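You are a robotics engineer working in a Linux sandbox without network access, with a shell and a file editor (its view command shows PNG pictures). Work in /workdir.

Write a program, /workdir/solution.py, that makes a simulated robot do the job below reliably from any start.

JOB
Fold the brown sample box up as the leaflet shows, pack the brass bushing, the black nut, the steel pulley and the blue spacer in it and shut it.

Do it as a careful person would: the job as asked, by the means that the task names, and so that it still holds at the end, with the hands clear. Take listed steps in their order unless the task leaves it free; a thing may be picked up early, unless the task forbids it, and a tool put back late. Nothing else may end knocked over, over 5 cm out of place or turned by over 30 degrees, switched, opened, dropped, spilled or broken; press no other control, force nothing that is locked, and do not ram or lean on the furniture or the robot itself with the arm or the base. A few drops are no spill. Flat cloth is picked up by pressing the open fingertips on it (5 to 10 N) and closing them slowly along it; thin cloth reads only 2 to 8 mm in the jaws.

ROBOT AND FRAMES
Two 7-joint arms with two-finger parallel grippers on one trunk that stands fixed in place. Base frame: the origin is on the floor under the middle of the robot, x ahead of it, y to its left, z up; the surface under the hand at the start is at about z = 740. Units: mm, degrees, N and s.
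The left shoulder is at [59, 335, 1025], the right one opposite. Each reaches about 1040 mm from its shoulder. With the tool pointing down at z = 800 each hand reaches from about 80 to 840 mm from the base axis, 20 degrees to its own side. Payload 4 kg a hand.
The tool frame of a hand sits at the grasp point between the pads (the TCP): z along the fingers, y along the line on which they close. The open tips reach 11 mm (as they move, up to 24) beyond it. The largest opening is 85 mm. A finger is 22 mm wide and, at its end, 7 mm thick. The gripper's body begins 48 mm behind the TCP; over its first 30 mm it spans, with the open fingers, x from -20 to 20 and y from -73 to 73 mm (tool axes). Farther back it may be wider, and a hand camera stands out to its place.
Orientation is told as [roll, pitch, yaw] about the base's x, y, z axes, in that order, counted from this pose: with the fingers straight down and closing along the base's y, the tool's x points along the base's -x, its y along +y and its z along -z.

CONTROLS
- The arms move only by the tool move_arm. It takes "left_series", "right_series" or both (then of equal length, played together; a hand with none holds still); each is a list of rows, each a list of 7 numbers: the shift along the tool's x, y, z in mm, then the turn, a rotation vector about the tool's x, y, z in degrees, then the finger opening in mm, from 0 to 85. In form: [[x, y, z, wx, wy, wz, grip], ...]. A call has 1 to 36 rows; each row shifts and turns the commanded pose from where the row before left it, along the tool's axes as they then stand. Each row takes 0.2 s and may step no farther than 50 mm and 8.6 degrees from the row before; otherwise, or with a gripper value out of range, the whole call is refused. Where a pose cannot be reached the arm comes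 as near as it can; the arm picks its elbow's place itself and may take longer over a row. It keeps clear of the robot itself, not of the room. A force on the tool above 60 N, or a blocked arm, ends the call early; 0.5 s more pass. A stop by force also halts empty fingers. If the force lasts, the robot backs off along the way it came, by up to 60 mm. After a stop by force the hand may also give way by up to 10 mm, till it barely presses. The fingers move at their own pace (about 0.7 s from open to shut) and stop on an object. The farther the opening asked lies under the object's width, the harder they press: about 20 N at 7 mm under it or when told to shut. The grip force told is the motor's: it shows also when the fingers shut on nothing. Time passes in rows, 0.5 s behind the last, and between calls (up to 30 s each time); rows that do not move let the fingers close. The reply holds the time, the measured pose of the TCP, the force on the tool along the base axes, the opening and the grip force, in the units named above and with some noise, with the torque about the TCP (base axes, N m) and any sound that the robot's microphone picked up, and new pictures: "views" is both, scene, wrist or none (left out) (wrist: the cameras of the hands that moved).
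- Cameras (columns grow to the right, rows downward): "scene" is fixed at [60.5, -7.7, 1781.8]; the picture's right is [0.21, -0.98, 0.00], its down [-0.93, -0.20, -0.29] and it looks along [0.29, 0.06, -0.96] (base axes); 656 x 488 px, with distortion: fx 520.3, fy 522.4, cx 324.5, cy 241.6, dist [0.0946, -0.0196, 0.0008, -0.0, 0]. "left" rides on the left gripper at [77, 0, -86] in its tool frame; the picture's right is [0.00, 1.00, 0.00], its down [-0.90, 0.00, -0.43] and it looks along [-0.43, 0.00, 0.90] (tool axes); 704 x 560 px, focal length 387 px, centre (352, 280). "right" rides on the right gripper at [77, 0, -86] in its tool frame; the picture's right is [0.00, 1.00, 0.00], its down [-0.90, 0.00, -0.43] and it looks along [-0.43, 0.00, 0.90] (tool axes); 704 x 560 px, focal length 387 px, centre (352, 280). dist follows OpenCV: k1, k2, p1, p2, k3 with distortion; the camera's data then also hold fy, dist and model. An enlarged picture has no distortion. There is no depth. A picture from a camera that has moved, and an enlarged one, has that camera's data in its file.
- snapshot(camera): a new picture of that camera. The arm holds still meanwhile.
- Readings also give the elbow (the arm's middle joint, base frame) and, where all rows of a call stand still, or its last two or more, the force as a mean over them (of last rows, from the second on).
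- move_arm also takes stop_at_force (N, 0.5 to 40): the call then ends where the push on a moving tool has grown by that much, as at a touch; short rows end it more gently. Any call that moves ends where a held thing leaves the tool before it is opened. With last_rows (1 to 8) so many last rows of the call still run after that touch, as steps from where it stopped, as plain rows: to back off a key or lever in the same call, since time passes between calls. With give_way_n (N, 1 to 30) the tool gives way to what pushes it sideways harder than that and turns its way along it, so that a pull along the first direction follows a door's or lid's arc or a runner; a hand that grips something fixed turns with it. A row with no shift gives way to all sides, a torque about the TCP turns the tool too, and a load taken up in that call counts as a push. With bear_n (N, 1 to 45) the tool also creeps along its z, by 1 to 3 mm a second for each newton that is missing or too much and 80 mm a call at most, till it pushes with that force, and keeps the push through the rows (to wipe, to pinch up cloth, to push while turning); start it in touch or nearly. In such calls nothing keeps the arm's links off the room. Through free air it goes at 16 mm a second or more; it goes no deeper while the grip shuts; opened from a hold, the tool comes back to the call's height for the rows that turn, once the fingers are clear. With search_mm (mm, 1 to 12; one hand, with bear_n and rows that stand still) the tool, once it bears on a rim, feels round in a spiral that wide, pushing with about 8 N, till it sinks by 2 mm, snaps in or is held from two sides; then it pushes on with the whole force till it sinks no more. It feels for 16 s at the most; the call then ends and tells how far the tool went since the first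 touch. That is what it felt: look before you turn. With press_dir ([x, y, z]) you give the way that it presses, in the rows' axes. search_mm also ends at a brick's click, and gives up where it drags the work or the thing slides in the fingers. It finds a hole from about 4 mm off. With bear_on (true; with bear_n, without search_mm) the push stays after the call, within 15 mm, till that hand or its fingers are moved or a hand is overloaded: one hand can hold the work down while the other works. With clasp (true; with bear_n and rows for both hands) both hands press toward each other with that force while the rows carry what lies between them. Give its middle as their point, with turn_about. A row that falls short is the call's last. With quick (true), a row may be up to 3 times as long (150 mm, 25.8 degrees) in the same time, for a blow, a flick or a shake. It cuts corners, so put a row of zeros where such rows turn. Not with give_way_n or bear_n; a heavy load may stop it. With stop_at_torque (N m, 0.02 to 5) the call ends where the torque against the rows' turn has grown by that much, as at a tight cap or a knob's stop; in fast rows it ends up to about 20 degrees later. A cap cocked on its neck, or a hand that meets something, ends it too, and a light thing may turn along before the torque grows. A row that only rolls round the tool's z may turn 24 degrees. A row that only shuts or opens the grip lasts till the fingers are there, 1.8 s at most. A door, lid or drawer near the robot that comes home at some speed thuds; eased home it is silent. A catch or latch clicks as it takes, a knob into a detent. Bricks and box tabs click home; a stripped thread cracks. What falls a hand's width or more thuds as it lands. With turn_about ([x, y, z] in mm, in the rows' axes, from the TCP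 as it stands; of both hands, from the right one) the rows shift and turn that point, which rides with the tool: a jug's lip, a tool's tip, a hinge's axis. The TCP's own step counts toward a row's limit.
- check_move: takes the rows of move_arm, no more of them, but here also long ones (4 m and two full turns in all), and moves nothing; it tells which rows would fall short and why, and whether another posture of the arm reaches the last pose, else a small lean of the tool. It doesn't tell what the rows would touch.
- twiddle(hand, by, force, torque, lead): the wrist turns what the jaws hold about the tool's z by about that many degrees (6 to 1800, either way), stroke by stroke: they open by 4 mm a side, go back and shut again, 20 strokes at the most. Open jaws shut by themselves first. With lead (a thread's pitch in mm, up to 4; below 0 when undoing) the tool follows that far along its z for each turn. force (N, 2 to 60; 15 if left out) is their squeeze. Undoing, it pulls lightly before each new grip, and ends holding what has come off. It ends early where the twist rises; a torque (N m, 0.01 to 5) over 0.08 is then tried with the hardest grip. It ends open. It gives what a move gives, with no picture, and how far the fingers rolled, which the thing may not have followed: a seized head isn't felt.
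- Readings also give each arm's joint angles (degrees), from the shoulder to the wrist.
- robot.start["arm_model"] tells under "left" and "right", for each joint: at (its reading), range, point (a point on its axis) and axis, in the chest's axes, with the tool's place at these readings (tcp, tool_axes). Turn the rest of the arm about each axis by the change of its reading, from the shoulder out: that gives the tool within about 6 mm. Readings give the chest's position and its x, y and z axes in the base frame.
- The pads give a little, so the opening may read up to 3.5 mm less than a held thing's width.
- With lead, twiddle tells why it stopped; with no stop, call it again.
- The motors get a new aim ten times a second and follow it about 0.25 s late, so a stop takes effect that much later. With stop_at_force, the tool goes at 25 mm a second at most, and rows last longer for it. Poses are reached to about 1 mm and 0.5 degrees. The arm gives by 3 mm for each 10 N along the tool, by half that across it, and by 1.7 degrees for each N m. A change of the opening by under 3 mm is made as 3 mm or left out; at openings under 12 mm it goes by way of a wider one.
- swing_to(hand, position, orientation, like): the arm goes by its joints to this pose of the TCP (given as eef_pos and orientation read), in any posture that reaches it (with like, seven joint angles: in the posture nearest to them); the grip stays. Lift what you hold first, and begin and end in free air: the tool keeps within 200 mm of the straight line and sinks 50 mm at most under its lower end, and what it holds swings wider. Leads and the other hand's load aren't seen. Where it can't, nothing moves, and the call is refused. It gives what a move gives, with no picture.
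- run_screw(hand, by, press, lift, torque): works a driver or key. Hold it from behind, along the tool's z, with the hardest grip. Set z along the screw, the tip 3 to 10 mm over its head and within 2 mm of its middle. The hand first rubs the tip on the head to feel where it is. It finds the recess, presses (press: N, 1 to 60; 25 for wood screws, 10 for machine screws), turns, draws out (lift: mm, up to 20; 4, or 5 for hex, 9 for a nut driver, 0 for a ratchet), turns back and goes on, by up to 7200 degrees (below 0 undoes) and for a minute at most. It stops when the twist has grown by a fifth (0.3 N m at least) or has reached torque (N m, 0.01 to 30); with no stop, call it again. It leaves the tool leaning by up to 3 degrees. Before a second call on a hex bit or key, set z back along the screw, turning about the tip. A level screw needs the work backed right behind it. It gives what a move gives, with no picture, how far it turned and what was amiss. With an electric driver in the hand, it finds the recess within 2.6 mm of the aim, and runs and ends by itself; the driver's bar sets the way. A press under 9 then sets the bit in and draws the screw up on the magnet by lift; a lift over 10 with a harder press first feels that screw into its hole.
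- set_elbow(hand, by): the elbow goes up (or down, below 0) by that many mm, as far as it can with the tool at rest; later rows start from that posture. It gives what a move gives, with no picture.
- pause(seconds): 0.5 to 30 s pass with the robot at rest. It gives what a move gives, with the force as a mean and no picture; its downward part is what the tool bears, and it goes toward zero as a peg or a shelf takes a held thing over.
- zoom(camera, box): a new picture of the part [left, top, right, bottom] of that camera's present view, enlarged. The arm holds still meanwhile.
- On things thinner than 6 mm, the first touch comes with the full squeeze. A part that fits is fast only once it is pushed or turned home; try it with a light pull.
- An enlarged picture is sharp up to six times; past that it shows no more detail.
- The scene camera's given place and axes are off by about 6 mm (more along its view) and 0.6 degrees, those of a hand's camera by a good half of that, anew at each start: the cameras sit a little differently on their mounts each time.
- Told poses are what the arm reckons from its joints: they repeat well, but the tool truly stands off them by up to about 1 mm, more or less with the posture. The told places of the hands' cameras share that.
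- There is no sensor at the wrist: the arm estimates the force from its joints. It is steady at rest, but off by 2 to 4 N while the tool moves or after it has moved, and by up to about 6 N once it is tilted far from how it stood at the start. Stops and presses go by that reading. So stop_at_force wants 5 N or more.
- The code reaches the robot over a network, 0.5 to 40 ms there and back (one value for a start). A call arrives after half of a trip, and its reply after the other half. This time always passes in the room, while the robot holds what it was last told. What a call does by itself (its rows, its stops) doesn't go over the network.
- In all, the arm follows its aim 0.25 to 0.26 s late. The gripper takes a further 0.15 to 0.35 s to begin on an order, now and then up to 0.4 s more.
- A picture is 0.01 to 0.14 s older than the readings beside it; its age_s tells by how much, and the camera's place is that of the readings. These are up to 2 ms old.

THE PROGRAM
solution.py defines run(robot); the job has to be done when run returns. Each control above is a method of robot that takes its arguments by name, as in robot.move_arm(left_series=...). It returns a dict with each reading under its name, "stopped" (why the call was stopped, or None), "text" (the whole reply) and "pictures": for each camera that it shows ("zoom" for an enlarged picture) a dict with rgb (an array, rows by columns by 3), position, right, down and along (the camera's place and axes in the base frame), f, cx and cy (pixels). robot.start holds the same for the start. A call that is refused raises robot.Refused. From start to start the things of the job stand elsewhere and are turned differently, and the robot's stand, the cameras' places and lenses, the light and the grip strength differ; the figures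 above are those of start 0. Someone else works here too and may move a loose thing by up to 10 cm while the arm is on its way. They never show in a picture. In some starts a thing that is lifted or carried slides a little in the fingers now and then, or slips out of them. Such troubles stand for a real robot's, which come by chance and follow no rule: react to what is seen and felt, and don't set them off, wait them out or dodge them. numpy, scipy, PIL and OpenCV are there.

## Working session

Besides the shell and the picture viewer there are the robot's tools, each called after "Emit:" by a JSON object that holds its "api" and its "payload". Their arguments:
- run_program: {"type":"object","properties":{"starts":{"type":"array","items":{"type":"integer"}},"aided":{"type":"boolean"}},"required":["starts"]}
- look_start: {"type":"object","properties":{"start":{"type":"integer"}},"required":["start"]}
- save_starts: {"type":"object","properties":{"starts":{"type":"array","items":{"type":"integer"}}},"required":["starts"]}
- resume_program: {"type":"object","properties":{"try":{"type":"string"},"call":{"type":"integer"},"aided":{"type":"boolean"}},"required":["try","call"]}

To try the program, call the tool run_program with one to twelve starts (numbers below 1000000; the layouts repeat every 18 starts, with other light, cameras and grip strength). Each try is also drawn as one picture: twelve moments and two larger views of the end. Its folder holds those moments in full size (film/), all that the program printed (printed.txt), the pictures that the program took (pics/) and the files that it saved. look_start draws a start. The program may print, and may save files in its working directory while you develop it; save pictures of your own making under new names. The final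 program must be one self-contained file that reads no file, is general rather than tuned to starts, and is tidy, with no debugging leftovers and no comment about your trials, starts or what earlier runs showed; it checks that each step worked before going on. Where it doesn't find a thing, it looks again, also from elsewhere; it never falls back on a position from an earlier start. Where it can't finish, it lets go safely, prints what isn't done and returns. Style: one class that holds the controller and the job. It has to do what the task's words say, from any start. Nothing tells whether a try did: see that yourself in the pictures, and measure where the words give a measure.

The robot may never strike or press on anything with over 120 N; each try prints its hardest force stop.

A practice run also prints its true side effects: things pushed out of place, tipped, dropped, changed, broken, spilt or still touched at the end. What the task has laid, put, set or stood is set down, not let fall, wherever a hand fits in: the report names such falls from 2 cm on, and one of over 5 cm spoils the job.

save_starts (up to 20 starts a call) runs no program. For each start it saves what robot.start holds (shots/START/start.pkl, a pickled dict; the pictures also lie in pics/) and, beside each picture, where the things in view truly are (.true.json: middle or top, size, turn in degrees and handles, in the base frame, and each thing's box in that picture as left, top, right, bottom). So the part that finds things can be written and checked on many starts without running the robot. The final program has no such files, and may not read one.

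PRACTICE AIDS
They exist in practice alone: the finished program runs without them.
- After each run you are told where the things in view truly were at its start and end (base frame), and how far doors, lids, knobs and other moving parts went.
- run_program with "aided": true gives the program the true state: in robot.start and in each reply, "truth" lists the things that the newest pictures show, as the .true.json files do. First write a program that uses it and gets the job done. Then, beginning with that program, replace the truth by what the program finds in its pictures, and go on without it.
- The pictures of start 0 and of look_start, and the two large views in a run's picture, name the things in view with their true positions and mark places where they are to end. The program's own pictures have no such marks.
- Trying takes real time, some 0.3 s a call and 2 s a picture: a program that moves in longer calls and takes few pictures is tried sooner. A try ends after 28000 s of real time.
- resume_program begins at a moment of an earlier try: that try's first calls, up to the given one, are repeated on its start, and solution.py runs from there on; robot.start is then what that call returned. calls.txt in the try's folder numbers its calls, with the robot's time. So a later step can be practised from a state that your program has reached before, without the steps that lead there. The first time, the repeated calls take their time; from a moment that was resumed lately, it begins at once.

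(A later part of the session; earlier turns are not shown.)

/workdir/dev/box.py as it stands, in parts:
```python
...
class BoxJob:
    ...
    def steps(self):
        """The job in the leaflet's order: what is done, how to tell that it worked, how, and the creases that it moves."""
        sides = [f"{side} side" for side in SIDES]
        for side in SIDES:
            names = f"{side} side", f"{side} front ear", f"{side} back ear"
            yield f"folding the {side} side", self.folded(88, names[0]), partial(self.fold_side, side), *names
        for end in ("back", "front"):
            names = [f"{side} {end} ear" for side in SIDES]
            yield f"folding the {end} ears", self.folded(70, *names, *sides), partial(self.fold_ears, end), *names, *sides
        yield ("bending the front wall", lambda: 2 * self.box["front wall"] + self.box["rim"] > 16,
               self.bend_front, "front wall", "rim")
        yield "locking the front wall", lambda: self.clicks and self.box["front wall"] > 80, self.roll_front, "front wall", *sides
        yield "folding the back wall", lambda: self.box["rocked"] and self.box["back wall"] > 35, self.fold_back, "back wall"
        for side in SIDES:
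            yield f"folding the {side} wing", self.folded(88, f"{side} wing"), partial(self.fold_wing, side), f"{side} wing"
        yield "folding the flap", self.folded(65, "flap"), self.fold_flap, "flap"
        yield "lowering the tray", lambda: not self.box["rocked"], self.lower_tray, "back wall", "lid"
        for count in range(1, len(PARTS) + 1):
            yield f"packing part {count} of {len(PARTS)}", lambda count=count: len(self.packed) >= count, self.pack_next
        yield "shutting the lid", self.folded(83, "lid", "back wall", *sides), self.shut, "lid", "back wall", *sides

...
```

Emit:
{"api": "run_program", "payload": {"starts": [32,19,25,17,10,11], "aided": true}}

```text
start 32: the program ran to its end; ended at 1185 s after 506 calls; force stops 0; side effects: none; picture: runs/064_start32/film.png
truly, at the start (base frame, mm): brown sample box middle [499.0, -65.0, 741.0], turned 17.0 degrees; brass bushing middle [579.0, 277.0, 750.0], turned -112.0 degrees; brown sample box inside top [498.0, -63.0, 743.0], turned 17.0 degrees; black nut middle [429.0, 333.0, 748.0], turned -174.0 degrees; steel pulley middle [613.0, -265.0, 749.0], turned -92.0 degrees; blue spacer middle [750.0, -359.0, 749.0], turned 153.0 degrees; brown sample box wall top middle [537.0, -187.0, 741.0], turned to -0.0 degrees (shut 90.0, open 0.0); brown sample box inner wall middle [545.0, -213.0, 741.0], turned to 0.0 degrees (shut 90.0, open 0.0); brown sample box front wall middle [529.0, -161.0, 741.0], turned to -0.0 degrees (shut 90.0, open 0.0); brown sample box left front ear middle [429.0, -194.0, 741.0], turned to -0.0 degrees (shut 90.0, open 0.0); brown sample box right front ear middle [630.0, -131.0, 741.0], turned to -0.0 degrees (shut 90.0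, open 0.0); brown sample box right lid wing middle [530.0, 154.0, 741.0], turned to 0.0 degrees (shut 90.0, open 0.0); brown sample box left side middle [398.0, -96.0, 741.0], turned to -0.0 degrees (shut 90.0, open 0.0); brown sample box lid middle [440.0, 122.0, 741.0], turned to 0.0 degrees (shut 90.0, open 0.0); brown sample box right back ear middle [569.0, 62.0, 741.0], turned to 0.0 degrees (shut 90.0, open 0.0); brown sample box back wall middle [468.0, 31.0, 741.0], turned to -0.0 degrees (shut 90.0, open 0.0)
truly, at the end (base frame, mm): brown sample box middle [488.0, -34.0, 741.0], turned 1.0 degrees; brown sample box wall top middle [488.0, -108.0, 790.0], turned to 87.8 degrees (shut 90.0, open 0.0); brown sample box lid flap middle [488.0, -99.0, 775.0], turned to 88.6 degrees (shut 90.0, open 0.0); brown sample box front wall middle [489.0, -111.0, 766.0], turned to 89.4 degrees (shut 90.0, open 0.0); brown sample box lid middle [487.0, -27.0, 792.0], turned to 90.7 degrees (shut 90.0, open 0.0); brown sample box left lid wing middle [411.0, -32.0, 774.0], turned to 92.9 degrees (shut 90.0, open 0.0); brown sample box left side middle [406.0, -35.0, 766.0], turned to 90.2 degrees (shut 90.0, open 0.0); brown sample box right lid wing middle [563.0, -30.0, 774.0], turned to 95.4 degrees (shut 90.0, open 0.0); brown sample box right side middle [569.0, -33.0, 766.0], turned to 90.3 degrees (shut 90.0, open 0.0); brown sample box back wall middle [487.0, 44.0, 766.0], turned to 87.3 degrees (shut 90.0, open 0.0)
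truly, parts that move: brown sample box wall top turns from 90 (shut) to 0 (open) degrees: -0 at the start, -0 to 97.4 on the way, 87.8 at the end; brown sample box inner wall turns from 90 (shut) to 0 (open) degrees: 0 at the start, -0.9 to 99 on the way, 91.4 at the end; brown sample box front wall turns from 90 (shut) to 0 (open) degrees: -0 at the start, -0 to 90.7 on the way, 89.4 at the end; brown sample box left front ear turns from 90 (shut) to 0 (open) degrees: -0 at the start, -73.8 to 157.7 on the way, 89.6 at the end; brown sample box right front ear turns from 90 (shut) to 0 (open) degrees: -0 at the start, -74.7 to 158.1 on the way, 89.6 at the end; brown sample box right lid wing turns from 90 (shut) to 0 (open) degrees: 0 at the start, 0 to 163 on the way, 95.4 at the end; brown sample box left side turns from 90 (shut) to 0 (open) degrees: -0 at the start, -0 to 159.4 on the way, 90.2 at the end; brown sample box lid turns from 90 (shut) to 0 (open) degrees: 0 at the start, -0.1 to 91.7 on the way, 90.7 at the end

start 19: the program ran to its end; ended at 1170 s after 506 calls; force stops 1, the hardest at 60 N; side effects: none; picture: runs/064_start19/film.png
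truly, at the start (base frame, mm): brown sample box middle [494.0, 105.0, 741.0], turned -177.0 degrees; brass bushing middle [532.0, 311.0, 750.0], turned -109.0 degrees; brown sample box inside top [494.0, 104.0, 743.0], turned -177.0 degrees; black nut middle [417.0, 313.0, 748.0], turned -1.0 degrees; steel pulley middle [374.0, -336.0, 749.0], turned -69.0 degrees; blue spacer middle [512.0, -312.0, 749.0], turned 151.0 degrees; brown sample box lid flap middle [508.0, -181.0, 741.0], turned to 0.0 degrees (shut 90.0, open 0.0); brown sample box lid middle [504.0, -91.0, 741.0], turned to 0.0 degrees (shut 90.0, open 0.0); brown sample box inner wall middle [487.0, 260.0, 741.0], turned to 0.0 degrees (shut 90.0, open 0.0); brown sample box wall top middle [488.0, 233.0, 741.0], turned to -0.0 degrees (shut 90.0, open 0.0); brown sample box right lid wing middle [408.0, -98.0, 741.0], turned to 0.0 degrees (shut 90.0, open 0.0); brown sample box left lid wing middle [599.0, -89.0, 741.0], turned to 0.0 degrees (shut 90.0, open 0.0); brown sample box front wall middle [489.0, 206.0, 741.0], turned to -0.0 degrees (shut 90.0, open 0.0); brown sample box left front ear middle [594.0, 213.0, 741.0], turned to -0.0 degrees (shut 90.0, open 0.0); brown sample box right front ear middle [384.0, 203.0, 741.0], turned to -0.0 degrees (shut 90.0, open 0.0); brown sample box back wall middle [499.0, 5.0, 741.0], turned to -0.0 degrees (shut 90.0, open 0.0)
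truly, at the end (base frame, mm): brown sample box wall top middle [463.0, 98.0, 790.0], turned to 86.4 degrees (shut 90.0, open 0.0); brown sample box lid flap middle [464.0, 90.0, 776.0], turned to 88.9 degrees (shut 90.0, open 0.0); brown sample box front wall middle [463.0, 101.0, 766.0], turned to 89.4 degrees (shut 90.0, open 0.0); brown sample box inner wall middle [464.0, 94.0, 766.0], turned to 92.7 degrees (shut 90.0, open 0.0); brown sample box lid middle [465.0, 17.0, 792.0], turned to 90.3 degrees (shut 90.0, open 0.0); brown sample box right lid wing middle [388.0, 20.0, 774.0], turned to 91.3 degrees (shut 90.0, open 0.0); brown sample box right side middle [383.0, 23.0, 766.0], turned to 90.2 degrees (shut 90.0, open 0.0); brown sample box left lid wing middle [540.0, 22.0, 774.0], turned to 94.9 degrees (shut 90.0, open 0.0); brown sample box left side middle [546.0, 26.0, 766.0], turned to 90.1 degrees (shut 90.0, open 0.0); brown sample box back wall middle [466.0, -53.0, 766.0], turned to 87.3 degrees (shut 90.0, open 0.0); leaflet middle [767.0, -4.0, 873.0], turned -93.0 degrees; blue hose plug middle [408.0, -599.0, 748.0], turned -180.0 degrees; green hose plug middle [452.0, -599.0, 748.0], turned -180.0 degrees; black hose plug middle [364.0, -599.0, 748.0], turned -180.0 degrees
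truly, parts that move: brown sample box lid flap turns from 90 (shut) to 0 (open) degrees: 0 at the start, 0 to 139.5 on the way, 88.9 at the end; brown sample box lid turns from 90 (shut) to 0 (open) degrees: 0 at the start, -0.1 to 91.3 on the way, 90.3 at the end; brown sample box inner wall turns from 90 (shut) to 0 (open) degrees: 0 at the start, -0.8 to 101.3 on the way, 92.7 at the end; brown sample box wall top turns from 90 (shut) to 0 (open) degrees: -0 at the start, -0 to 98.5 on the way, 86.4 at the end; brown sample box right lid wing turns from 90 (shut) to 0 (open) degrees: 0 at the start, 0 to 155.4 on the way, 91.3 at the end; brown sample box left lid wing turns from 90 (shut) to 0 (open) degrees: 0 at the start, 0 to 161.5 on the way, 94.9 at the end; brown sample box front wall turns from 90 (shut) to 0 (open) degrees: -0 at the start, -0 to 90.7 on the way, 89.4 at the end; brown sample box left front ear turns from 90 (shut) to 0 (open) degrees: -0 at the start, -73.1 to 155.6 on the way, 89.6 at the end

start 25: the program ran to its end; ended at 1388 s after 621 calls; force stops 0; side effects: none; picture: runs/064_start25/film.png
truly, at the start (base frame, mm): brown sample box middle [492.0, 53.0, 741.0], turned 176.0 degrees; brass bushing middle [339.0, 261.0, 750.0], turned -23.0 degrees; brown sample box inside top [492.0, 51.0, 743.0], turned 176.0 degrees; black nut middle [549.0, 292.0, 748.0], turned 130.0 degrees; steel pulley middle [474.0, -336.0, 749.0], turned 35.0 degrees; blue spacer middle [635.0, -339.0, 749.0], turned 59.0 degrees; brown sample box lid flap middle [470.0, -233.0, 741.0], turned to 0.0 degrees (shut 90.0, open 0.0); brown sample box lid middle [477.0, -143.0, 741.0], turned to 0.0 degrees (shut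 90.0, open 0.0); brown sample box left lid wing middle [572.0, -153.0, 741.0], turned to 0.0 degrees (shut 90.0, open 0.0); brown sample box inner wall middle [504.0, 208.0, 741.0], turned to 0.0 degrees (shut 90.0, open 0.0); brown sample box wall top middle [502.0, 181.0, 741.0], turned to -0.0 degrees (shut 90.0, open 0.0); brown sample box front wall middle [500.0, 154.0, 741.0], turned to -0.0 degrees (shut 90.0, open 0.0); brown sample box right lid wing middle [382.0, -138.0, 741.0], turned to 0.0 degrees (shut 90.0, open 0.0); brown sample box back wall middle [484.0, -47.0, 741.0], turned to -0.0 degrees (shut 90.0, open 0.0); brown sample box right front ear middle [395.0, 163.0, 741.0], turned to -0.0 degrees (shut 90.0, open 0.0); brown sample box left back ear middle [590.0, -55.0, 741.0], turned to 0.0 degrees (shut 90.0, open 0.0)
truly, at the end (base frame, mm): brown sample box middle [434.0, 40.0, 741.0], turned -178.0 degrees; brown sample box wall top middle [432.0, 114.0, 790.0], turned to 86.2 degrees (shut 90.0, open 0.0); brown sample box lid flap middle [432.0, 105.0, 773.0], turned to 88.1 degrees (shut 90.0, open 0.0); brown sample box front wall middle [432.0, 117.0, 766.0], turned to 89.4 degrees (shut 90.0, open 0.0); brown sample box inner wall middle [432.0, 110.0, 766.0], turned to 92.9 degrees (shut 90.0, open 0.0); brown sample box lid middle [434.0, 33.0, 791.0], turned to 91.3 degrees (shut 90.0, open 0.0); brown sample box right lid wing middle [358.0, 34.0, 773.0], turned to 93.1 degrees (shut 90.0, open 0.0); brown sample box right side middle [352.0, 38.0, 766.0], turned to 90.0 degrees (shut 90.0, open 0.0); brown sample box left lid wing middle [510.0, 39.0, 773.0], turned to 94.6 degrees (shut 90.0, open 0.0); brown sample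 box left side middle [515.0, 42.0, 766.0], turned to 89.9 degrees (shut 90.0, open 0.0); brown sample box back wall middle [436.0, -38.0, 766.0], turned to 87.4 degrees (shut 90.0, open 0.0); leaflet middle [754.0, 33.0, 873.0], turned -78.0 degrees
truly, parts that move: brown sample box lid flap turns from 90 (shut) to 0 (open) degrees: 0 at the start, 0 to 139.5 on the way, 88.1 at the end; brown sample box lid turns from 90 (shut) to 0 (open) degrees: 0 at the start, -0.2 to 92 on the way, 91.3 at the end; brown sample box left lid wing turns from 90 (shut) to 0 (open) degrees: 0 at the start, 0 to 162.1 on the way, 94.6 at the end; brown sample box inner wall turns from 90 (shut) to 0 (open) degrees: 0 at the start, -0.7 to 100.9 on the way, 92.9 at the end; brown sample box wall top turns from 90 (shut) to 0 (open) degrees: -0 at the start, -0 to 97.2 on the way, 86.2 at the end; brown sample box front wall turns from 90 (shut) to 0 (open) degrees: -0 at the start, -0.1 to 90.6 on the way, 89.4 at the end; brown sample box right lid wing turns from 90 (shut) to 0 (open) degrees: 0 at the start, 0 to 158.3 on the way, 93.1 at the end; brown sample box back wall turns from 90 (shut) to 0 (open) degrees: -0 at the start, -0.1 to 91.3 on the way, 87.4 at the end

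start 17: the program ran to its end; ended at 488 s after 212 calls; force stops 0; side effects: none; picture: runs/064_start17/film.png
truly, at the start (base frame, mm): brown sample box middle [509.0, -28.0, 741.0], turned -5.0 degrees; brass bushing middle [431.0, 341.0, 750.0], turned -6.0 degrees; brown sample box inside top [509.0, -27.0, 743.0], turned -5.0 degrees; black nut middle [720.0, 322.0, 748.0], turned 85.0 degrees; steel pulley middle [591.0, -392.0, 749.0], turned -105.0 degrees; blue spacer middle [752.0, -218.0, 749.0], turned -139.0 degrees; brown sample box inner wall middle [495.0, -183.0, 741.0], turned to 0.0 degrees (shut 90.0, open 0.0); brown sample box wall top middle [497.0, -156.0, 741.0], turned to -0.0 degrees (shut 90.0, open 0.0); brown sample box front wall middle [500.0, -129.0, 741.0], turned to -0.0 degrees (shut 90.0, open 0.0); brown sample box right front ear middle [605.0, -140.0, 741.0], turned to -0.0 degrees (shut 90.0, open 0.0); brown sample box left front ear middle [395.0, -121.0, 741.0], turned to -0.0 degrees (shut 90.0, open 0.0); brown sample box lid flap middle [534.0, 258.0, 741.0], turned to 0.0 degrees (shut 90.0, open 0.0); brown sample box lid middle [526.0, 167.0, 741.0], turned to 0.0 degrees (shut 90.0, open 0.0); brown sample box left lid wing middle [431.0, 179.0, 741.0], turned to 0.0 degrees (shut 90.0, open 0.0); brown sample box right lid wing middle [621.0, 162.0, 741.0], turned to 0.0 degrees (shut 90.0, open 0.0); brown sample box right side middle [614.0, -38.0, 741.0], turned to -0.0 degrees (shut 90.0, open 0.0)
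truly, at the end (base frame, mm): brown sample box middle [569.0, -37.0, 742.0], turned -2.0 degrees; brass bushing middle [431.0, 341.0, 750.0], turned -6.0 degrees; brown sample box inside top [569.0, -35.0, 743.0], turned -2.0 degrees; black nut middle [723.0, 341.0, 748.0], turned 85.0 degrees; steel pulley middle [591.0, -392.0, 749.0], turned -105.0 degrees; blue spacer middle [770.0, -224.0, 749.0], turned -138.0 degrees; brown sample box wall top middle [565.0, -165.0, 742.0], turned to 0.5 degrees (shut 90.0, open 0.0); brown sample box inner wall middle [565.0, -192.0, 742.0], turned to -0.0 degrees (shut 90.0, open 0.0); brown sample box front wall middle [566.0, -138.0, 742.0], turned to 0.1 degrees (shut 90.0, open 0.0); brown sample box lid flap middle [576.0, 250.0, 742.0], turned to 0.2 degrees (shut 90.0, open 0.0); brown sample box left front ear middle [460.0, -136.0, 742.0], turned to 0.1 degrees (shut 90.0, open 0.0); brown sample box left lid wing middle [479.0, 165.0, 742.0], turned to 0.2 degrees (shut 90.0, open 0.0); brown sample box lid middle [574.0, 159.0, 742.0], turned to -0.0 degrees (shut 90.0, open 0.0); brown sample box left side middle [463.0, -34.0, 742.0], turned to 0.2 degrees (shut 90.0, open 0.0); brown sample box right front ear middle [671.0, -142.0, 742.0], turned to 0.1 degrees (shut 90.0, open 0.0); brown sample box right lid wing middle [669.0, 160.0, 742.0], turned to 0.2 degrees (shut 90.0, open 0.0)
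truly, parts that move: brown sample box inner wall turns from 90 (shut) to 0 (open) degrees: 0 at the start, 0 to 0 on the way, -0 at the end; brown sample box wall top turns from 90 (shut) to 0 (open) degrees: -0 at the start, -0 to 0.6 on the way, 0.5 at the end; brown sample box front wall turns from 90 (shut) to 0 (open) degrees: -0 at the start, -0 to 0.1 on the way, 0.1 at the end; brown sample box right front ear turns from 90 (shut) to 0 (open) degrees: -0 at the start, -0 to 0.1 on the way, 0.1 at the end; brown sample box left front ear turns from 90 (shut) to 0 (open) degrees: -0 at the start, -0 to 0.1 on the way, 0.1 at the end; brown sample box lid flap turns from 90 (shut) to 0 (open) degrees: 0 at the start, 0 to 0.2 on the way, 0.2 at the end; brown sample box lid turns from 90 (shut) to 0 (open) degrees: 0 at the start, -0.1 to 0 on the way, -0 at the end; brown sample box left lid wing turns from 90 (shut) to 0 (open) degrees: 0 at the start, 0 to 0.3 on the way, 0.2 at the end

start 10: the program ran to its end; ended at 1309 s after 582 calls; force stops 1, the hardest at 60 N; side effects: none; picture: runs/064_start10/film.png
truly, at the start (base frame, mm): brown sample box middle [541.0, 52.0, 741.0], turned -173.0 degrees; brass bushing middle [525.0, 303.0, 750.0], turned -129.0 degrees; brown sample box inside top [542.0, 50.0, 743.0], turned -173.0 degrees; black nut middle [615.0, 303.0, 748.0], turned -13.0 degrees; steel pulley middle [457.0, -292.0, 749.0], turned 93.0 degrees; blue spacer middle [495.0, -366.0, 749.0], turned -20.0 degrees; brown sample box right front ear middle [424.0, 140.0, 741.0], turned to -0.0 degrees (shut 90.0, open 0.0); brown sample box right lid wing middle [472.0, -158.0, 741.0], turned to 0.0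 degrees (shut 90.0, open 0.0); brown sample box lid flap middle [578.0, -233.0, 741.0], turned to 0.0 degrees (shut 90.0, open 0.0); brown sample box front wall middle [529.0, 152.0, 741.0], turned to -0.0 degrees (shut 90.0, open 0.0); brown sample box wall top middle [525.0, 179.0, 741.0], turned to -0.0 degrees (shut 90.0, open 0.0); brown sample box inner wall middle [522.0, 206.0, 741.0], turned to 0.0 degrees (shut 90.0, open 0.0); brown sample box right side middle [437.0, 39.0, 741.0], turned to -0.0 degrees (shut 90.0, open 0.0); brown sample box lid middle [567.0, -143.0, 741.0], turned to 0.0 degrees (shut 90.0, open 0.0); brown sample box right back ear middle [450.0, -61.0, 741.0], turned to 0.0 degrees (shut 90.0, open 0.0); brown sample box back wall middle [554.0, -48.0, 741.0], turned to -0.0 degrees (shut 90.0, open 0.0)
truly, at the end (base frame, mm): brown sample box wall top middle [464.0, 107.0, 790.0], turned to 87.0 degrees (shut 90.0, open 0.0); brown sample box lid flap middle [464.0, 99.0, 771.0], turned to 87.5 degrees (shut 90.0, open 0.0); brown sample box front wall middle [464.0, 110.0, 766.0], turned to 89.4 degrees (shut 90.0, open 0.0); brown sample box inner wall middle [464.0, 103.0, 766.0], turned to 92.2 degrees (shut 90.0, open 0.0); brown sample box lid middle [465.0, 26.0, 790.0], turned to 92.0 degrees (shut 90.0, open 0.0); brown sample box right lid wing middle [389.0, 28.0, 772.0], turned to 91.1 degrees (shut 90.0, open 0.0); brown sample box right side middle [384.0, 32.0, 766.0], turned to 90.2 degrees (shut 90.0, open 0.0); brown sample box left lid wing middle [541.0, 31.0, 772.0], turned to 94.4 degrees (shut 90.0, open 0.0); brown sample box left side middle [547.0, 35.0, 766.0], turned to 90.2 degrees (shut 90.0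, open 0.0); brown sample box back wall middle [467.0, -44.0, 766.0], turned to 87.4 degrees (shut 90.0, open 0.0); leaflet middle [771.0, 46.0, 873.0], turned -87.0 degrees; black hose plug middle [414.0, -599.0, 748.0], turned -180.0 degrees
truly, parts that move: brown sample box right front ear turns from 90 (shut) to 0 (open) degrees: -0 at the start, -74.5 to 159.3 on the way, 89.6 at the end; brown sample box right lid wing turns from 90 (shut) to 0 (open) degrees: 0 at the start, 0 to 155 on the way, 91.1 at the end; brown sample box lid flap turns from 90 (shut) to 0 (open) degrees: 0 at the start, 0 to 141 on the way, 87.5 at the end; brown sample box front wall turns from 90 (shut) to 0 (open) degrees: -0 at the start, -0.1 to 90.7 on the way, 89.4 at the end; brown sample box wall top turns from 90 (shut) to 0 (open) degrees: -0 at the start, -0 to 97.4 on the way, 87 at the end; brown sample box inner wall turns from 90 (shut) to 0 (open) degrees: 0 at the start, -0.8 to 101 on the way, 92.2 at the end; brown sample box right side turns from 90 (shut) to 0 (open) degrees: -0 at the start, -0 to 159.6 on the way, 90.2 at the end; brown sample box lid turns from 90 (shut) to 0 (open) degrees: 0 at the start, -0.2 to 92.1 on the way, 92 at the end

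start 11: the program ran to its end; ended at 1104 s after 469 calls; force stops 0; side effects: none; picture: runs/064_start11/film.png
truly, at the start (base frame, mm): brown sample box middle [490.0, 133.0, 741.0], turned 162.0 degrees; brass bushing middle [351.0, 317.0, 750.0], turned -76.0 degrees; brown sample box inside top [489.0, 132.0, 743.0], turned 162.0 degrees; black nut middle [551.0, 367.0, 748.0], turned -69.0 degrees; steel pulley middle [437.0, -312.0, 749.0], turned -179.0 degrees; blue spacer middle [580.0, -280.0, 749.0], turned 100.0 degrees; brown sample box left lid wing middle [517.0, -86.0, 741.0], turned to 0.0 degrees (shut 90.0, open 0.0); brown sample box lid flap middle [399.0, -139.0, 741.0], turned to 0.0 degrees (shut 90.0, open 0.0); brown sample box lid middle [428.0, -53.0, 741.0], turned to 0.0 degrees (shut 90.0, open 0.0); brown sample box right front ear middle [422.0, 264.0, 741.0], turned to -0.0 degrees (shut 90.0, open 0.0); brown sample box wall top middle [531.0, 255.0, 741.0], turned to -0.0 degrees (shut 90.0, open 0.0); brown sample box front wall middle [522.0, 229.0, 741.0], turned to -0.0 degrees (shut 90.0, open 0.0); brown sample box inner wall middle [539.0, 280.0, 741.0], turned to 0.0 degrees (shut 90.0, open 0.0); brown sample box left back ear middle [558.0, 5.0, 741.0], turned to 0.0 degrees (shut 90.0, open 0.0); brown sample box right side middle [390.0, 167.0, 741.0], turned to -0.0 degrees (shut 90.0, open 0.0); brown sample box back wall middle [458.0, 38.0, 741.0], turned to -0.0 degrees (shut 90.0, open 0.0)
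truly, at the end (base frame, mm): brown sample box wall top middle [451.0, 98.0, 790.0], turned to 87.7 degrees (shut 90.0, open 0.0); brown sample box lid flap middle [452.0, 90.0, 773.0], turned to 88.2 degrees (shut 90.0, open 0.0); brown sample box front wall middle [451.0, 101.0, 766.0], turned to 89.4 degrees (shut 90.0, open 0.0); brown sample box inner wall middle [451.0, 94.0, 766.0], turned to 91.5 degrees (shut 90.0, open 0.0); brown sample box lid middle [456.0, 17.0, 791.0], turned to 91.2 degrees (shut 90.0, open 0.0); brown sample box right lid wing middle [379.0, 17.0, 773.0], turned to 92.5 degrees (shut 90.0, open 0.0); brown sample box right side middle [374.0, 20.0, 766.0], turned to 90.3 degrees (shut 90.0, open 0.0); brown sample box left lid wing middle [531.0, 25.0, 773.0], turned to 94.3 degrees (shut 90.0, open 0.0); brown sample box left side middle [537.0, 29.0, 766.0], turned to 90.2 degrees (shut 90.0, open 0.0); brown sample box back wall middle [460.0, -53.0, 766.0], turned to 87.4 degrees (shut 90.0, open 0.0); black hose plug middle [414.0, -549.0, 748.0], turned -180.0 degrees; red hose plug middle [370.0, -549.0, 748.0], turned -180.0 degrees; blue hose plug middle [458.0, -549.0, 748.0], turned -180.0 degrees; leaflet middle [771.0, 89.0, 873.0], turned -83.0 degrees; green hose plug middle [502.0, -549.0, 748.0], turned -180.0 degrees
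truly, parts that move: brown sample box left lid wing turns from 90 (shut) to 0 (open) degrees: 0 at the start, 0 to 160.2 on the way, 94.3 at the end; brown sample box lid flap turns from 90 (shut) to 0 (open) degrees: 0 at the start, 0 to 140.6 on the way, 88.2 at the end; brown sample box lid turns from 90 (shut) to 0 (open) degrees: 0 at the start, -0.1 to 91.8 on the way, 91.2 at the end; brown sample box right front ear turns from 90 (shut) to 0 (open) degrees: -0 at the start, -73.6 to 159 on the way, 89.6 at the end; brown sample box wall top turns from 90 (shut) to 0 (open) degrees: -0 at the start, -0 to 98.5 on the way, 87.7 at the end; brown sample box front wall turns from 90 (shut) to 0 (open) degrees: -0 at the start, -0.1 to 90.7 on the way, 89.4 at the end; brown sample box inner wall turns from 90 (shut) to 0 (open) degrees: 0 at the start, -0.7 to 101 on the way, 91.5 at the end; brown sample box left back ear turns from 90 (shut) to 0 (open) degrees: 0 at the start, -75.5 to 159.7 on the way, 91 at the end
```

```bash
cd /workdir; cut -c1-200 runs/064_start17/log.txt; for s in 32 19 25 10 11; do echo "#### $s"; grep -E "^==|Interr|Stopped|  !|real|folded, " runs/064_start$s/log.txt | cut -c1-150 | sed 's/the commanded pose.*//' | grep -v "held thing left" | tr '\n' ';' | sed 's/== //g; s/folding the //g'; echo; done
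```

```text
18 seen 0.99 : err[ 1.  -0.2  0.2] 
18 edge 392.0 far 836.0 site 562.0 [1.26, 1.15, 1.05, 0.85]:  
== setting the black nut aside @18 t=48
21   part  nut 1.17 [ 1.5 -1.5]
23   part  nut 1.15 [ 2.  -2.5]
26 width 39.7:  
30 down 3.2 w 39.7:  
33   part  nut 1.16 [ 1.5 -3.5]
37 seen 0.98 : err[ 1.  -0.   0.2] 
== setting the blue spacer aside @37 t=79
40   part acer 1.13 [2.5 0. ]
42   part acer 1.14 [ 1.5 -1. ]
45 width 41.2:  
49 down 3.1 w 41.2:  
52   part acer 1.19 [ 1. -1.]
56 seen 0.99 : err[ 0.8 -0.   0.2] 
== sliding the blank @56 t=110
61 press 4.3 tip -0.6:  r[-1 -2  8]
67 press 4.3 tip -0.3:  l[-4  0  7] r[-1 -2  8]
75 seen 0.99 : err[ 1.1 -0.4  0.2] 
== folding the far side @75 t=140
81 press 21.3 tip -1.3:  r[-11  -7  38]
  !84  left hand out of reach, approached as far as the arm can: row 10 (row 10: joint 4 at its end (1 is at the shoulder); short by 29.0 mm and 3.0 degrees)
  !swing 84 left sag 0 dev [72.6 30.4 37.4] err 29.1 t 3.8 [ 29.6  76.2  16.6   2.3 -18.   99.4 -28.4]
86 given 26.2:  r[-10  -6  38]
88 lifted 37.2:  r[-9 -6 37]
93 folded:  r[-8 -5 37]
100 seen 1.00 fs:-1/nan ffe:0/0 fbe:1/nan: err[1.3 0.1 0.1] 
== folding the far side @100 t=207
106 press 21.2 tip -1.6:  r[-10  -7  38]
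  !109  left hand out of reach, approached as far as the arm can: row 10 (row 10: joint 4 at its end (1 is at the shoulder); short by 30.0 mm and 3.0 degrees)
  !swing 109 left sag 0 dev [76.6 34.5 39.4] err 30.6 t 3.8 [ 29.4  76.1  20.5   2.4 -21.8  99.5 -28.3]
111 given 26.4:  r[-8 -7 38]
113 lifted 37.1:  r[-8 -6 38]
118 folded:  r[-7 -5 37]
125 seen 0.99 fs:-1/nan ffe:-0/0 fbe:1/nan: err[ 1.7 -0.4 -0.1] 
== folding the far side @125 t=274
131 press 21.5 tip -1.5:  r[-11  -7  37]
  !134  left hand out of reach, approached as far as the arm can: row 10 (row 10: joint 4 at its end (1 is at the shoulder); short by 31.0 mm and 3.0 degrees)
  !swing 134 left sag 0 dev [85.1 43.2 44. ] err 30.9 t 4.1 [ 29.6  76.   28.    2.6 -29.3  99.4 -27.8]
136 given 27.7:  r[-9 -6 36]
138 lifted 38.2:  r[-9 -5 36]
143 folded:  r[-7 -4 35]
150 seen 0.99 fs:-1/nan ffe:-0/0 fbe:1/nan: err[ 1.5  0.1 -0.2] 
== folding the far side @150 t=342
156 press 21.5 tip -1.4:  r[-11  -6  37]
  !159  left hand out of reach, approached as far as the arm can: row 10 (row 10: joint 4 at its end (1 is at the shoulder); short by 31.0 mm and 3.0 degrees)
  !swing 159 left sag 0 dev [91.1 50.  47.6] err 31.2 t 4.4 [ 29.6  75.9  32.9   2.8 -34.2  99.3 -27.7]
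161 given 27.4:  r[-10  -6  37]
163 lifted 38.5:  r[-9 -5 36]
168 folded:  r[-8 -4 36]
175 seen 0.99 fs:-1/nan ffe:-0/0 fbe:1/nan: err[ 1.6 -0.4 -0.1] 
== folding the far side @175 t=410
182 press 22.3 tip -1.4:  r[-12  -7  39]
  !185  left hand out of reach, approached as far as the arm can: row 10 (row 10: joint 4 at its end (1 is at the shoulder); short by 34.0 mm and 3.0 degrees)
  !swing 185 left sag 0 dev [73.8 33.4 37.4] err 34.2 t 3.6 [ 28.9  76.   19.7   2.4 -21.4  99.3 -27.6]
187 given 28.4:  r[-10  -6  38]
189 lifted 39.0:  r[-10  -6  38]
194 folded:  r[-8 -5 38]
201 seen 0.99 fs:-1/nan ffe:-0/0 fbe:1/nan: err[ 1.2 -0.1  0.1] 
Stopped: folding the far side didn't work. Not done: folding the far side, folding the near side, folding the back ears, folding the front ears, bending the front wall, locking the front wall, folding
== end @207 t=488
real 701 cpu 20
#### 32
setting the brass bushing aside @18 t=47;setting the steel pulley aside @37 t=76;sliding the blank @56 t=102;far side @76 t=134;near side @101 t=203;back ears @126 t=274;front ears @151 t=344;bending the front wall @176 t=414;locking the front wall @197 t=473;  !212  heard: click, click;back wall @229 t=567;far wing @255 t=650;near wing @280 t=722;flap @305 t=794;lowering the tray @331 t=872;packing part 1 of 4 @342 t=896;packing part 2 of 4 @368 t=935;Interrupted while packing part 2 of 4: the black nut is not in the fingers;  !385  left hand out of reach, approached as far as the arm can: row 5 (row 5: joint 4 at its end (1 is at the shoulder); short by 18.0 mm and 0.0 de;packing part 2 of 4 @390 t=972;packing part 3 of 4 @432 t=1047;packing part 4 of 4 @456 t=1082;shutting the lid @480 t=1121;The box is folded, packed and shut.;end @506 t=1185;real 1811 cpu 38;
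#### 19
  !elbow 1 [255.0, 470.1, 1370.9] [264.0, -391.9, 1387.9];setting the brass bushing aside @18 t=47;setting the black nut aside @37 t=75;setting the blue spacer aside @56 t=100;sliding the blank @75 t=125;far side @95 t=156;near side @120 t=224;  !132 stopped in row 3 (left hand): the force on the tool passed its limit at 60 N (the readings;Interrupted while near side: stopped in row 3 (left hand): the force on the tool passed its limit at 60 N (the readings are from after the;near side @140 t=273;back ears @165 t=346;front ears @190 t=416;bending the front wall @215 t=487;locking the front wall @236 t=546;  !253  heard: click, click;back wall @266 t=637;far wing @292 t=719;near wing @318 t=792;flap @343 t=862;lowering the tray @369 t=940;packing part 1 of 4 @380 t=964;packing part 2 of 4 @404 t=997;packing part 3 of 4 @428 t=1029;packing part 4 of 4 @454 t=1069;shutting the lid @480 t=1107;The box is folded, packed and shut.;end @506 t=1170;real 1843 cpu 36;
#### 25
  !elbow 1 [218.0, 431.1, 1402.0] [276.0, -392.0, 1380.9];setting the brass bushing aside @18 t=48;setting the black nut aside @37 t=77;sliding the blank @56 t=101;far side @76 t=132;near side @100 t=200;sliding the blank @100 t=200;near side @145 t=304;back ears @170 t=377;sliding the blank @170 t=377;front ears @215 t=478;bending the front wall @240 t=549;locking the front wall @261 t=608;  !277  heard: click, click;back wall @293 t=703;far wing @319 t=786;near wing @345 t=858;flap @370 t=929;lowering the tray @396 t=1006;packing part 1 of 4 @407 t=1030;Interrupted while packing part 1 of 4: the brass bushing is not in the fingers;packing part 1 of 4 @427 t=1059;packing part 2 of 4 @467 t=1126;packing part 3 of 4 @491 t=1158;packing part 4 of 4 @517 t=1198;Interrupted while packing part 4 of 4: the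 blue spacer is not in the fingers;packing part 4 of 4 @537 t=1226;Interrupted while packing part 4 of 4: the fingers met something;packing part 4 of 4 @570 t=1287;shutting the lid @596 t=1325;The box is folded, packed and shut.;end @621 t=1388;real 2138 cpu 47;
#### 10
setting the brass bushing aside @18 t=47;setting the black nut aside @37 t=75;Interrupted while setting the black nut aside: the black nut is not in the fingers;setting the black nut aside @57 t=100;setting the steel pulley aside @75 t=137;sliding the blank @94 t=162;far side @115 t=194;near side @140 t=262;  !153 stopped in row 5 (left hand): the force on the tool passed its limit at 60 N (the readings;Interrupted while near side: stopped in row 5 (left hand): the force on the tool passed its limit at 60 N (the readings are from after the;near side @161 t=313;back ears @186 t=385;front ears @211 t=456;sliding the blank @211 t=456;bending the front wall @256 t=555;locking the front wall @277 t=614;  !293  heard: click, click;back wall @308 t=708;far wing @334 t=791;near wing @360 t=863;flap @385 t=935;lowering the tray @411 t=1014;packing part 1 of 4 @422 t=1038;packing part 2 of 4 @446 t=1070;Interrupted while packing part 2 of 4: the black nut is not in the fingers;packing part 2 of 4 @464 t=1096;packing part 3 of 4 @504 t=1166;packing part 4 of 4 @530 t=1206;shutting the lid @556 t=1245;The box is folded, packed and shut.;end @582 t=1309;real 1869 cpu 46;
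#### 11
  !elbow 1 [217.8, 455.9, 1394.0] [288.9, -348.9, 1378.0];setting the steel pulley aside @18 t=47;setting the blue spacer aside @37 t=76;sliding the blank @56 t=101;far side @77 t=135;near side @102 t=204;back ears @127 t=277;front ears @152 t=347;bending the front wall @177 t=417;locking the front wall @198 t=476;  !213  heard: click, click;back wall @229 t=570;far wing @255 t=652;near wing @281 t=724;flap @306 t=795;lowering the tray @332 t=873;packing part 1 of 4 @343 t=897;packing part 2 of 4 @367 t=930;packing part 3 of 4 @391 t=962;packing part 4 of 4 @417 t=1002;shutting the lid @443 t=1040;The box is folded, packed and shut.;end @469 t=1104;real 1706 cpu 32;
```

View /workdir/runs/064_start17/film.png

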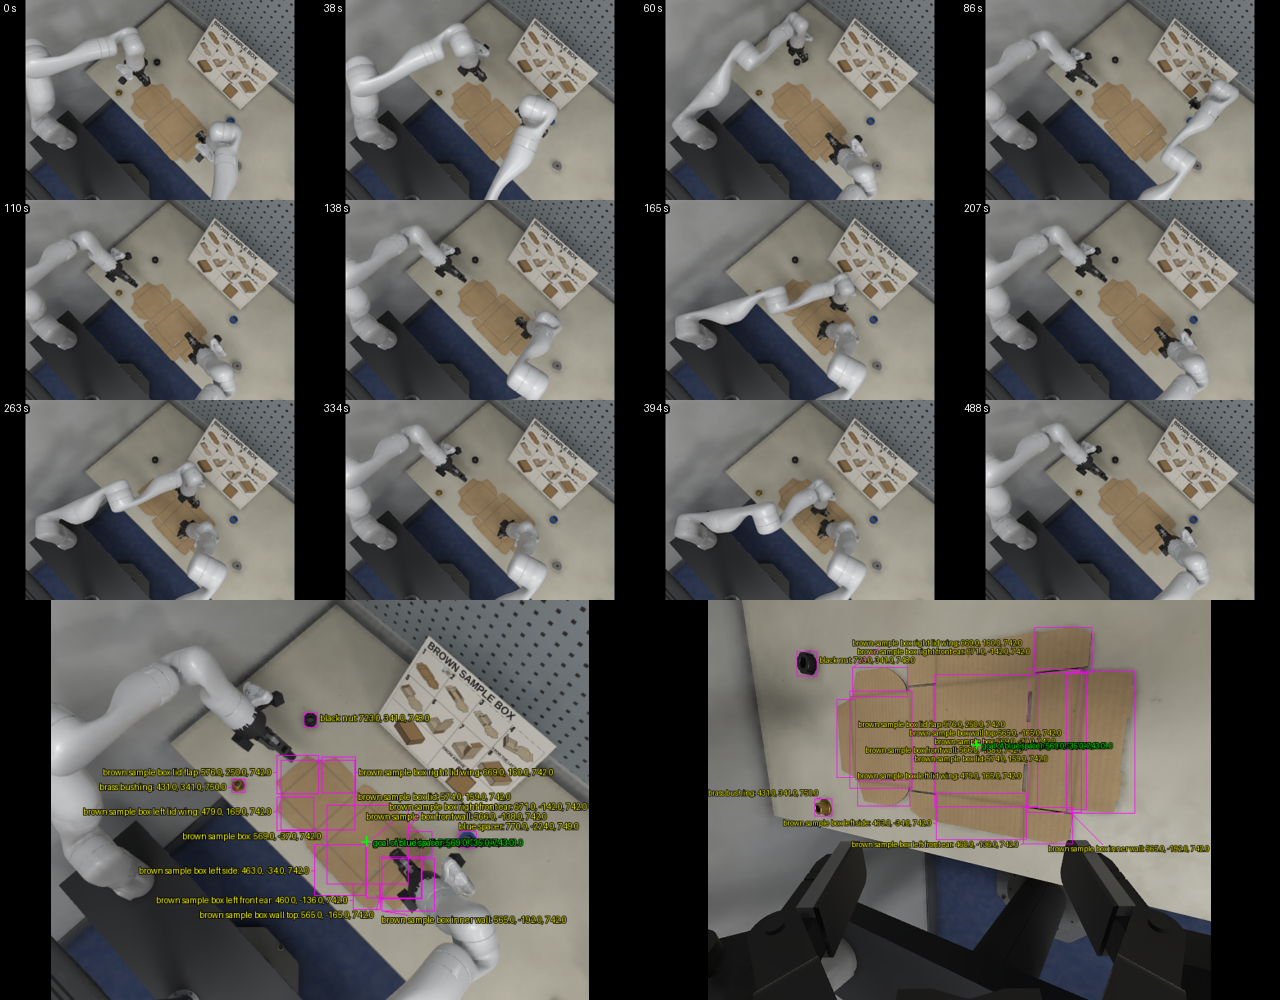

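```bash
cd /workdir; for s in 19 10 11 32 25; do echo "#### $s"; awk '/near side @/{p=1} /back ears @/{p=0} p' runs/064_start$s/log.txt | cut -c1-220; done; sed -n 126,134p runs/064_start19/calls.txt | cut -c1-300; ls runs/064_start19
```

```text
#### 19
== folding the near side @120 t=224
126 press 19.9 tip -1.3: lbe=-40  l[-9  4 38]
131 given 4.5:  l[-2  2 34] r[-15  -1   6]
  !132 stopped in row 3 (left hand): the force on the tool passed its limit at 60 N (the readings
Interrupted while folding the near side: stopped in row 3 (left hand): the force on the tool passed its limit at 60 N (the readings are from after the stop); the commanded pose is now the measured one
140 seen 1.00 ns:0/0 nfe:0/0 nbe:0/nan: err[-0.4  0.3 -0.1] 
== folding the near side @140 t=273
146 press 20.1 tip -1.4:  l[-10   6  38]
151 given 4.3:  l[-3  3 35] r[-17  -1   6]
153 lifted 11.5: rs=42  l[ 4  0 31] r[-17  -4   7]
158 folded: rs=160 rbe=-74 rfe=-74  l[ 3  1 31] r[-5 -2 14]
165 seen 0.99 ns:94/93 nfe:-42/-41 nbe:-42/-41: rfe=-41 rs=93 rbe=-41 err[-0.4  0.5 -0.2] 
#### 10
== folding the near side @140 t=262
146 press 20.2 tip -1.5: lbe=-41  l[-9  6 36]
151 given 3.5:  l[-4  4 35] r[-16  -2  10]
  !153 stopped in row 5 (left hand): the force on the tool passed its limit at 60 N (the readings
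Interrupted while folding the near side: stopped in row 5 (left hand): the force on the tool passed its limit at 60 N (the readings are from after the stop); the commanded pose is now the measured one
161 seen 0.99 ns:2/1 nfe:-0/0 nbe:-0/nan: err[0.1 0.6 0.1] 
== folding the near side @161 t=313
167 press 20.7 tip -1.5:  l[-10   7  37]
172 given 4.0:  l[-5  4 34] r[-14  -1   8]
174 lifted 11.3: rs=42  l[ 4  1 30] r[-15  -4   8]
179 folded: rs=160 rbe=-74 rfe=-74  l[ 3  2 31] r[-2 -2 14]
186 seen 0.99 ns:94/93 nfe:-41/-41 nbe:-41/-41: rfe=-41 rs=93 rbe=-41 err[-0.   0.6  0.2] 
#### 11
== folding the near side @102 t=204
108 press 19.9 tip -1.2: lbe=-42  l[-7  6 35]
113 given 3.7:  l[-3  3 34] r[-16  -2  10]
115 lifted 10.7: rs=41  l[ 4  2 30] r[-17  -3   8]
120 folded: rs=159 rbe=-74 rfe=-74  l[ 4  2 31] r[-2 -2 14]
127 seen 0.99 ns:94/93 nfe:-41/-40 nbe:-41/-40: rfe=-40 rs=93 rbe=-40 err[0.2 0.7 0. ] 
#### 32
== folding the near side @101 t=203
107 press 20.7 tip -1.2: rbe=-41  r[-9 -7 36]
112 given 3.6:  l[-16   3   9] r[-2 -3 33]
114 lifted 10.4: ls=42  l[-17   4   8] r[ 5  0 28]
119 folded: ls=159 lbe=-74 lfe=-74  l[-5  2 14] r[ 4  0 28]
126 seen 0.98 ns:94/93 nfe:-41/-40 nbe:-42/-40: lfe=-40 ls=93 lbe=-40 err[ 1.1 -0.3  0.2] 
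#### 25
== folding the near side @100 t=200
== sliding the blank @100 t=200
105 press 4.3 tip -0.2: ls=94 lbe=-42  l[-3  1 10]
112 press 5.8 tip -0.9:  l[-2  1 10] r[-2  0 10]
120 seen 0.98 : err[ 0.6 -0.4 -0.1] 
126 press 19.0 tip -0.7:  l[-10   7  38]
131 given 3.5:  l[-5  4 33] r[-15   0   6]
133 lifted 20.7:  l[ 2  1 31]
138 folded:  l[ 3  1 31]
145 seen 0.97 ns:1/0 nfe:-0/0 nbe:-0/nan: err[ 0.6 -0.2 -0.1] 
== folding the near side @145 t=304
151 press 19.8 tip -0.8:  l[-10   6  38]
156 given 4.0:  l[-4  3 34] r[-14   0   5]
158 lifted 10.5: rs=41  l[ 3  2 31] r[-17  -4   6]
163 folded: rs=159 rbe=-74 rfe=-74  l[ 3  2 31] r[-3 -1 14]
170 seen 0.99 ns:93/93 nfe:-41/-40 nbe:-41/-40: rfe=-40 rs=93 rbe=-40 err[ 0.3 -0.6 -0.4] 
126 238.4 s move_arm
127 238.4 s snapshot
128 240.0 s move_arm
129 246.5 s swing_to
130 249.0 s move_arm
131 251.5 s move_arm
132 252.6 s move_arm
133 254.7 s move_arm
134 257.6 s move_arm
calls.txt
film
film.png
log.txt
pics
printed.txt
solution.py
truth_005.pkl
truth_006.pkl
truth_011.pkl
truth_012.pkl
truth_017.pkl
truth_018.pkl
truth_021.pkl
truth_023.pkl
truth_033.pkl
truth_036.pkl
truth_037.pkl
truth_040.pkl
truth_042.pkl
truth_052.pkl
truth_055.pkl
truth_056.pkl
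truth_059.pkl
truth_061.pkl
truth_071.pkl
truth_074.pkl
truth_075.pkl
truth_082.pkl
truth_094.pkl
truth_095.pkl
truth_102.pkl
truth_119.pkl
truth_120.pkl
truth_127.pkl
truth_139.pkl
truth_140.pkl
truth_147.pkl
truth_164.pkl
truth_165.pkl
truth_172.pkl
truth_189.pkl
truth_190.pkl
truth_197.pkl
truth_214.pkl
truth_215.pkl
truth_222.pkl
truth_235.pkl
truth_236.pkl
truth_243.pkl
truth_265.pkl
truth_266.pkl
truth_273.pkl
truth_291.pkl
truth_292.pkl
truth_300.pkl
truth_317.pkl
truth_318.pkl
truth_325.pkl
truth_342.pkl
truth_343.pkl
truth_351.pkl
truth_368.pkl
truth_369.pkl
truth_373.pkl
truth_379.pkl
truth_380.pkl
truth_384.pkl
truth_386.pkl
truth_394.pkl
truth_400.pkl
truth_403.pkl
truth_404.pkl
truth_408.pkl
truth_410.pkl
truth_418.pkl
truth_424.pkl
truth_427.pkl
truth_428.pkl
truth_432.pkl
truth_434.pkl
truth_444.pkl
truth_450.pkl
truth_453.pkl
truth_454.pkl
truth_458.pkl
truth_460.pkl
truth_470.pkl
truth_476.pkl
truth_479.pkl
truth_480.pkl
truth_487.pkl
truth_505.pkl
truth_506.pkl
```

```bash
cd /workdir; cat > solution.py <<'E'
def run(robot):
    def show(r): print(r.get('stopped'), r['left_eef_pos'], r['left_contact_force'], r['right_eef_pos'], r['right_contact_force'], r['left_elbow'], r['right_elbow'])
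    show(robot.start); print(robot.start['left_joint angles'], robot.start['right_joint angles'])
    r=robot.move_arm(right_series=[[3,0,0,0,0,0,0]]*3, views='both'); show(r); print(r['text'][-700:])
    for k in range(3):
        show(robot.pause(seconds=0.5))
E
```

```text
(no output)
```

Emit:
{"api": "resume_program", "payload": {"try": "064_start19", "call": 131, "aided": true}}

```text
start 19: the program ran to its end; ended at 256 s after 4 calls; force stops 0; side effects: sample box is still touched; sample box right side is still touched; picture: runs/065_start19/film.png
truly, at the start (base frame, mm): brown sample box middle [494.0, 105.0, 741.0], turned -177.0 degrees; brass bushing middle [532.0, 311.0, 750.0], turned -109.0 degrees; brown sample box inside top [494.0, 104.0, 743.0], turned -177.0 degrees; black nut middle [417.0, 313.0, 748.0], turned -1.0 degrees; steel pulley middle [374.0, -336.0, 749.0], turned -69.0 degrees; blue spacer middle [512.0, -312.0, 749.0], turned 151.0 degrees; brown sample box lid flap middle [508.0, -181.0, 741.0], turned to 0.0 degrees (shut 90.0, open 0.0); brown sample box lid middle [504.0, -91.0, 741.0], turned to 0.0 degrees (shut 90.0, open 0.0); brown sample box inner wall middle [487.0, 260.0, 741.0], turned to 0.0 degrees (shut 90.0, open 0.0); brown sample box wall top middle [488.0, 233.0, 741.0], turned to -0.0 degrees (shut 90.0, open 0.0); brown sample box right lid wing middle [408.0, -98.0, 741.0], turned to 0.0 degrees (shut 90.0, open 0.0); brown sample box left lid wing middle [599.0, -89.0, 741.0], turned to 0.0 degrees (shut 90.0, open 0.0); brown sample box front wall middle [489.0, 206.0, 741.0], turned to -0.0 degrees (shut 90.0, open 0.0); brown sample box left front ear middle [594.0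, 213.0, 741.0], turned to -0.0 degrees (shut 90.0, open 0.0); brown sample box right front ear middle [384.0, 203.0, 741.0], turned to -0.0 degrees (shut 90.0, open 0.0); brown sample box back wall middle [499.0, 5.0, 741.0], turned to -0.0 degrees (shut 90.0, open 0.0)
truly, at the end (base frame, mm): brown sample box middle [442.0, 31.0, 741.0], turned -180.0 degrees; brass bushing middle [533.0, 349.0, 750.0], turned -108.0 degrees; brown sample box inside top [442.0, 29.0, 743.0], turned -180.0 degrees; black nut middle [412.0, 340.0, 748.0], turned -1.0 degrees; blue spacer middle [511.0, -345.0, 749.0], turned 152.0 degrees; brown sample box right side middle [337.0, 30.0, 741.0], turned to -0.0 degrees (shut 90.0, open 0.0); brown sample box left side middle [523.0, 31.0, 766.0], turned to 93.0 degrees (shut 90.0, open 0.0); brown sample box front wall middle [442.0, 131.0, 742.0], turned to 0.1 degrees (shut 90.0, open 0.0); brown sample box left front ear middle [541.0, 126.0, 766.0], turned to -39.9 degrees (shut 90.0, open 0.0); brown sample box right front ear middle [337.0, 133.0, 742.0], turned to 0.1 degrees (shut 90.0, open 0.0); brown sample box wall top middle [442.0, 159.0, 742.0], turned to 0.7 degrees (shut 90.0, open 0.0); brown sample box right back ear middle [337.0, -70.0, 742.0], turned to 0.4 degrees (shut 90.0, open 0.0); brown sample box back wall middle [443.0, -70.0, 742.0], turned to 0.2 degrees (shut 90.0, open 0.0); brown sample box left back ear middle [540.0, -63.0, 766.0], turned to -39.9 degrees (shut 90.0, open 0.0); brown sample box inner wall middle [442.0, 186.0, 742.0], turned to -0.0 degrees (shut 90.0, open 0.0); brown sample box lid middle [443.0, -166.0, 742.0], turned to -0.2 degrees (shut 90.0, open 0.0)
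truly, parts that move: brown sample box lid flap turns from 90 (shut) to 0 (open) degrees: 0 at the start, 0 to 0.2 on the way, 0.2 at the end; brown sample box lid turns from 90 (shut) to 0 (open) degrees: 0 at the start, -0.2 to 0 on the way, -0.2 at the end; brown sample box inner wall turns from 90 (shut) to 0 (open) degrees: 0 at the start, 0 to 0 on the way, -0 at the end; brown sample box wall top turns from 90 (shut) to 0 (open) degrees: -0 at the start, -0 to 0.8 on the way, 0.7 at the end; brown sample box right lid wing turns from 90 (shut) to 0 (open) degrees: 0 at the start, 0 to 0.3 on the way, 0.3 at the end; brown sample box left lid wing turns from 90 (shut) to 0 (open) degrees: 0 at the start, 0 to 0.2 on the way, 0.2 at the end; brown sample box front wall turns from 90 (shut) to 0 (open) degrees: -0 at the start, -0 to 0.1 on the way, 0.1 at the end; brown sample box left front ear turns from 90 (shut) to 0 (open) degrees: -0 at the start, -73.1 to 0.1 on the way, -39.9 at the end
None [471.0, 55.1, 768.6] [-2.5, 2.1, 33.7] [295.5, 43.6, 763.6] [-15.1, -1.2, 5.7] [342.1, 261.0, 1328.9] [297.8, -149.0, 1321.0]
[14.8, 43.7, -9.1, 108.7, -38.5, 23.2, -75.8] [38.4, 45.7, -28.5, 105.8, 33.1, 37.5, -86.0]
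None [475.1, 55.0, 768.5] [5.2, 0.3, 31.0] [301.1, 43.6, 763.7] [-19.3, -3.1, 6.9] [342.1, 261.0, 1328.9] [301.8, -151.2, 1319.0]
, -90.4]
left_contact_force: [5.2, 0.3, 31.0]
left_ft_torque: [0.18, -0.17, -0.02]
left_width: 0.0
left_gripper_force: 33.0
left_joint angles: [14.8, 43.8, -9.0, 108.5, -38.5, 22.9, -75.7]
left_elbow: [342.1, 261.0, 1328.9]
right_eef_pos: [301.1, 43.6, 763.7]
right_orientation: [0.3, -1.0, -179.2]
right_contact_force: [-19.3, -3.1, 6.9]
right_ft_torque: [0.07, 0.03, 0.13]
right_width: 0.0
right_gripper_force: 30.9
right_joint angles: [37.6, 46.1, -28.8, 104.9, 32.7, 38.3, -84.8]
right_elbow: [301.8, -151.2, 1319.0]
right joints allow a turn about the tool's z of: [180.0, -290.0]
chest position: [-0.8, -0.1, 1024.9]
chest axes: [[1.0, 0.0, 0.0008], [0.0, 1.0, 0.0001], [-0.0008, -0.0001, 1.0]]
None [475.2, 55.0, 768.5] [5.2, 0.5, 31.2] [301.2, 43.6, 763.7] [-19.8, -2.2, 6.3] [342.1, 261.0, 1328.9] [302.8, -151.1, 1319.0]
None [475.3, 55.0, 768.5] [5.3, 0.3, 31.1] [301.3, 43.6, 763.7] [-19.6, -2.5, 6.5] [342.1, 261.0, 1328.9] [302.8, -151.1, 1319.0]
None [475.4, 55.0, 768.5] [5.5, 0.3, 30.8] [301.4, 43.6, 763.7] [-19.5, -2.5, 6.3] [342.1, 261.0, 1328.9] [302.8, -151.1, 1319.0]
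```

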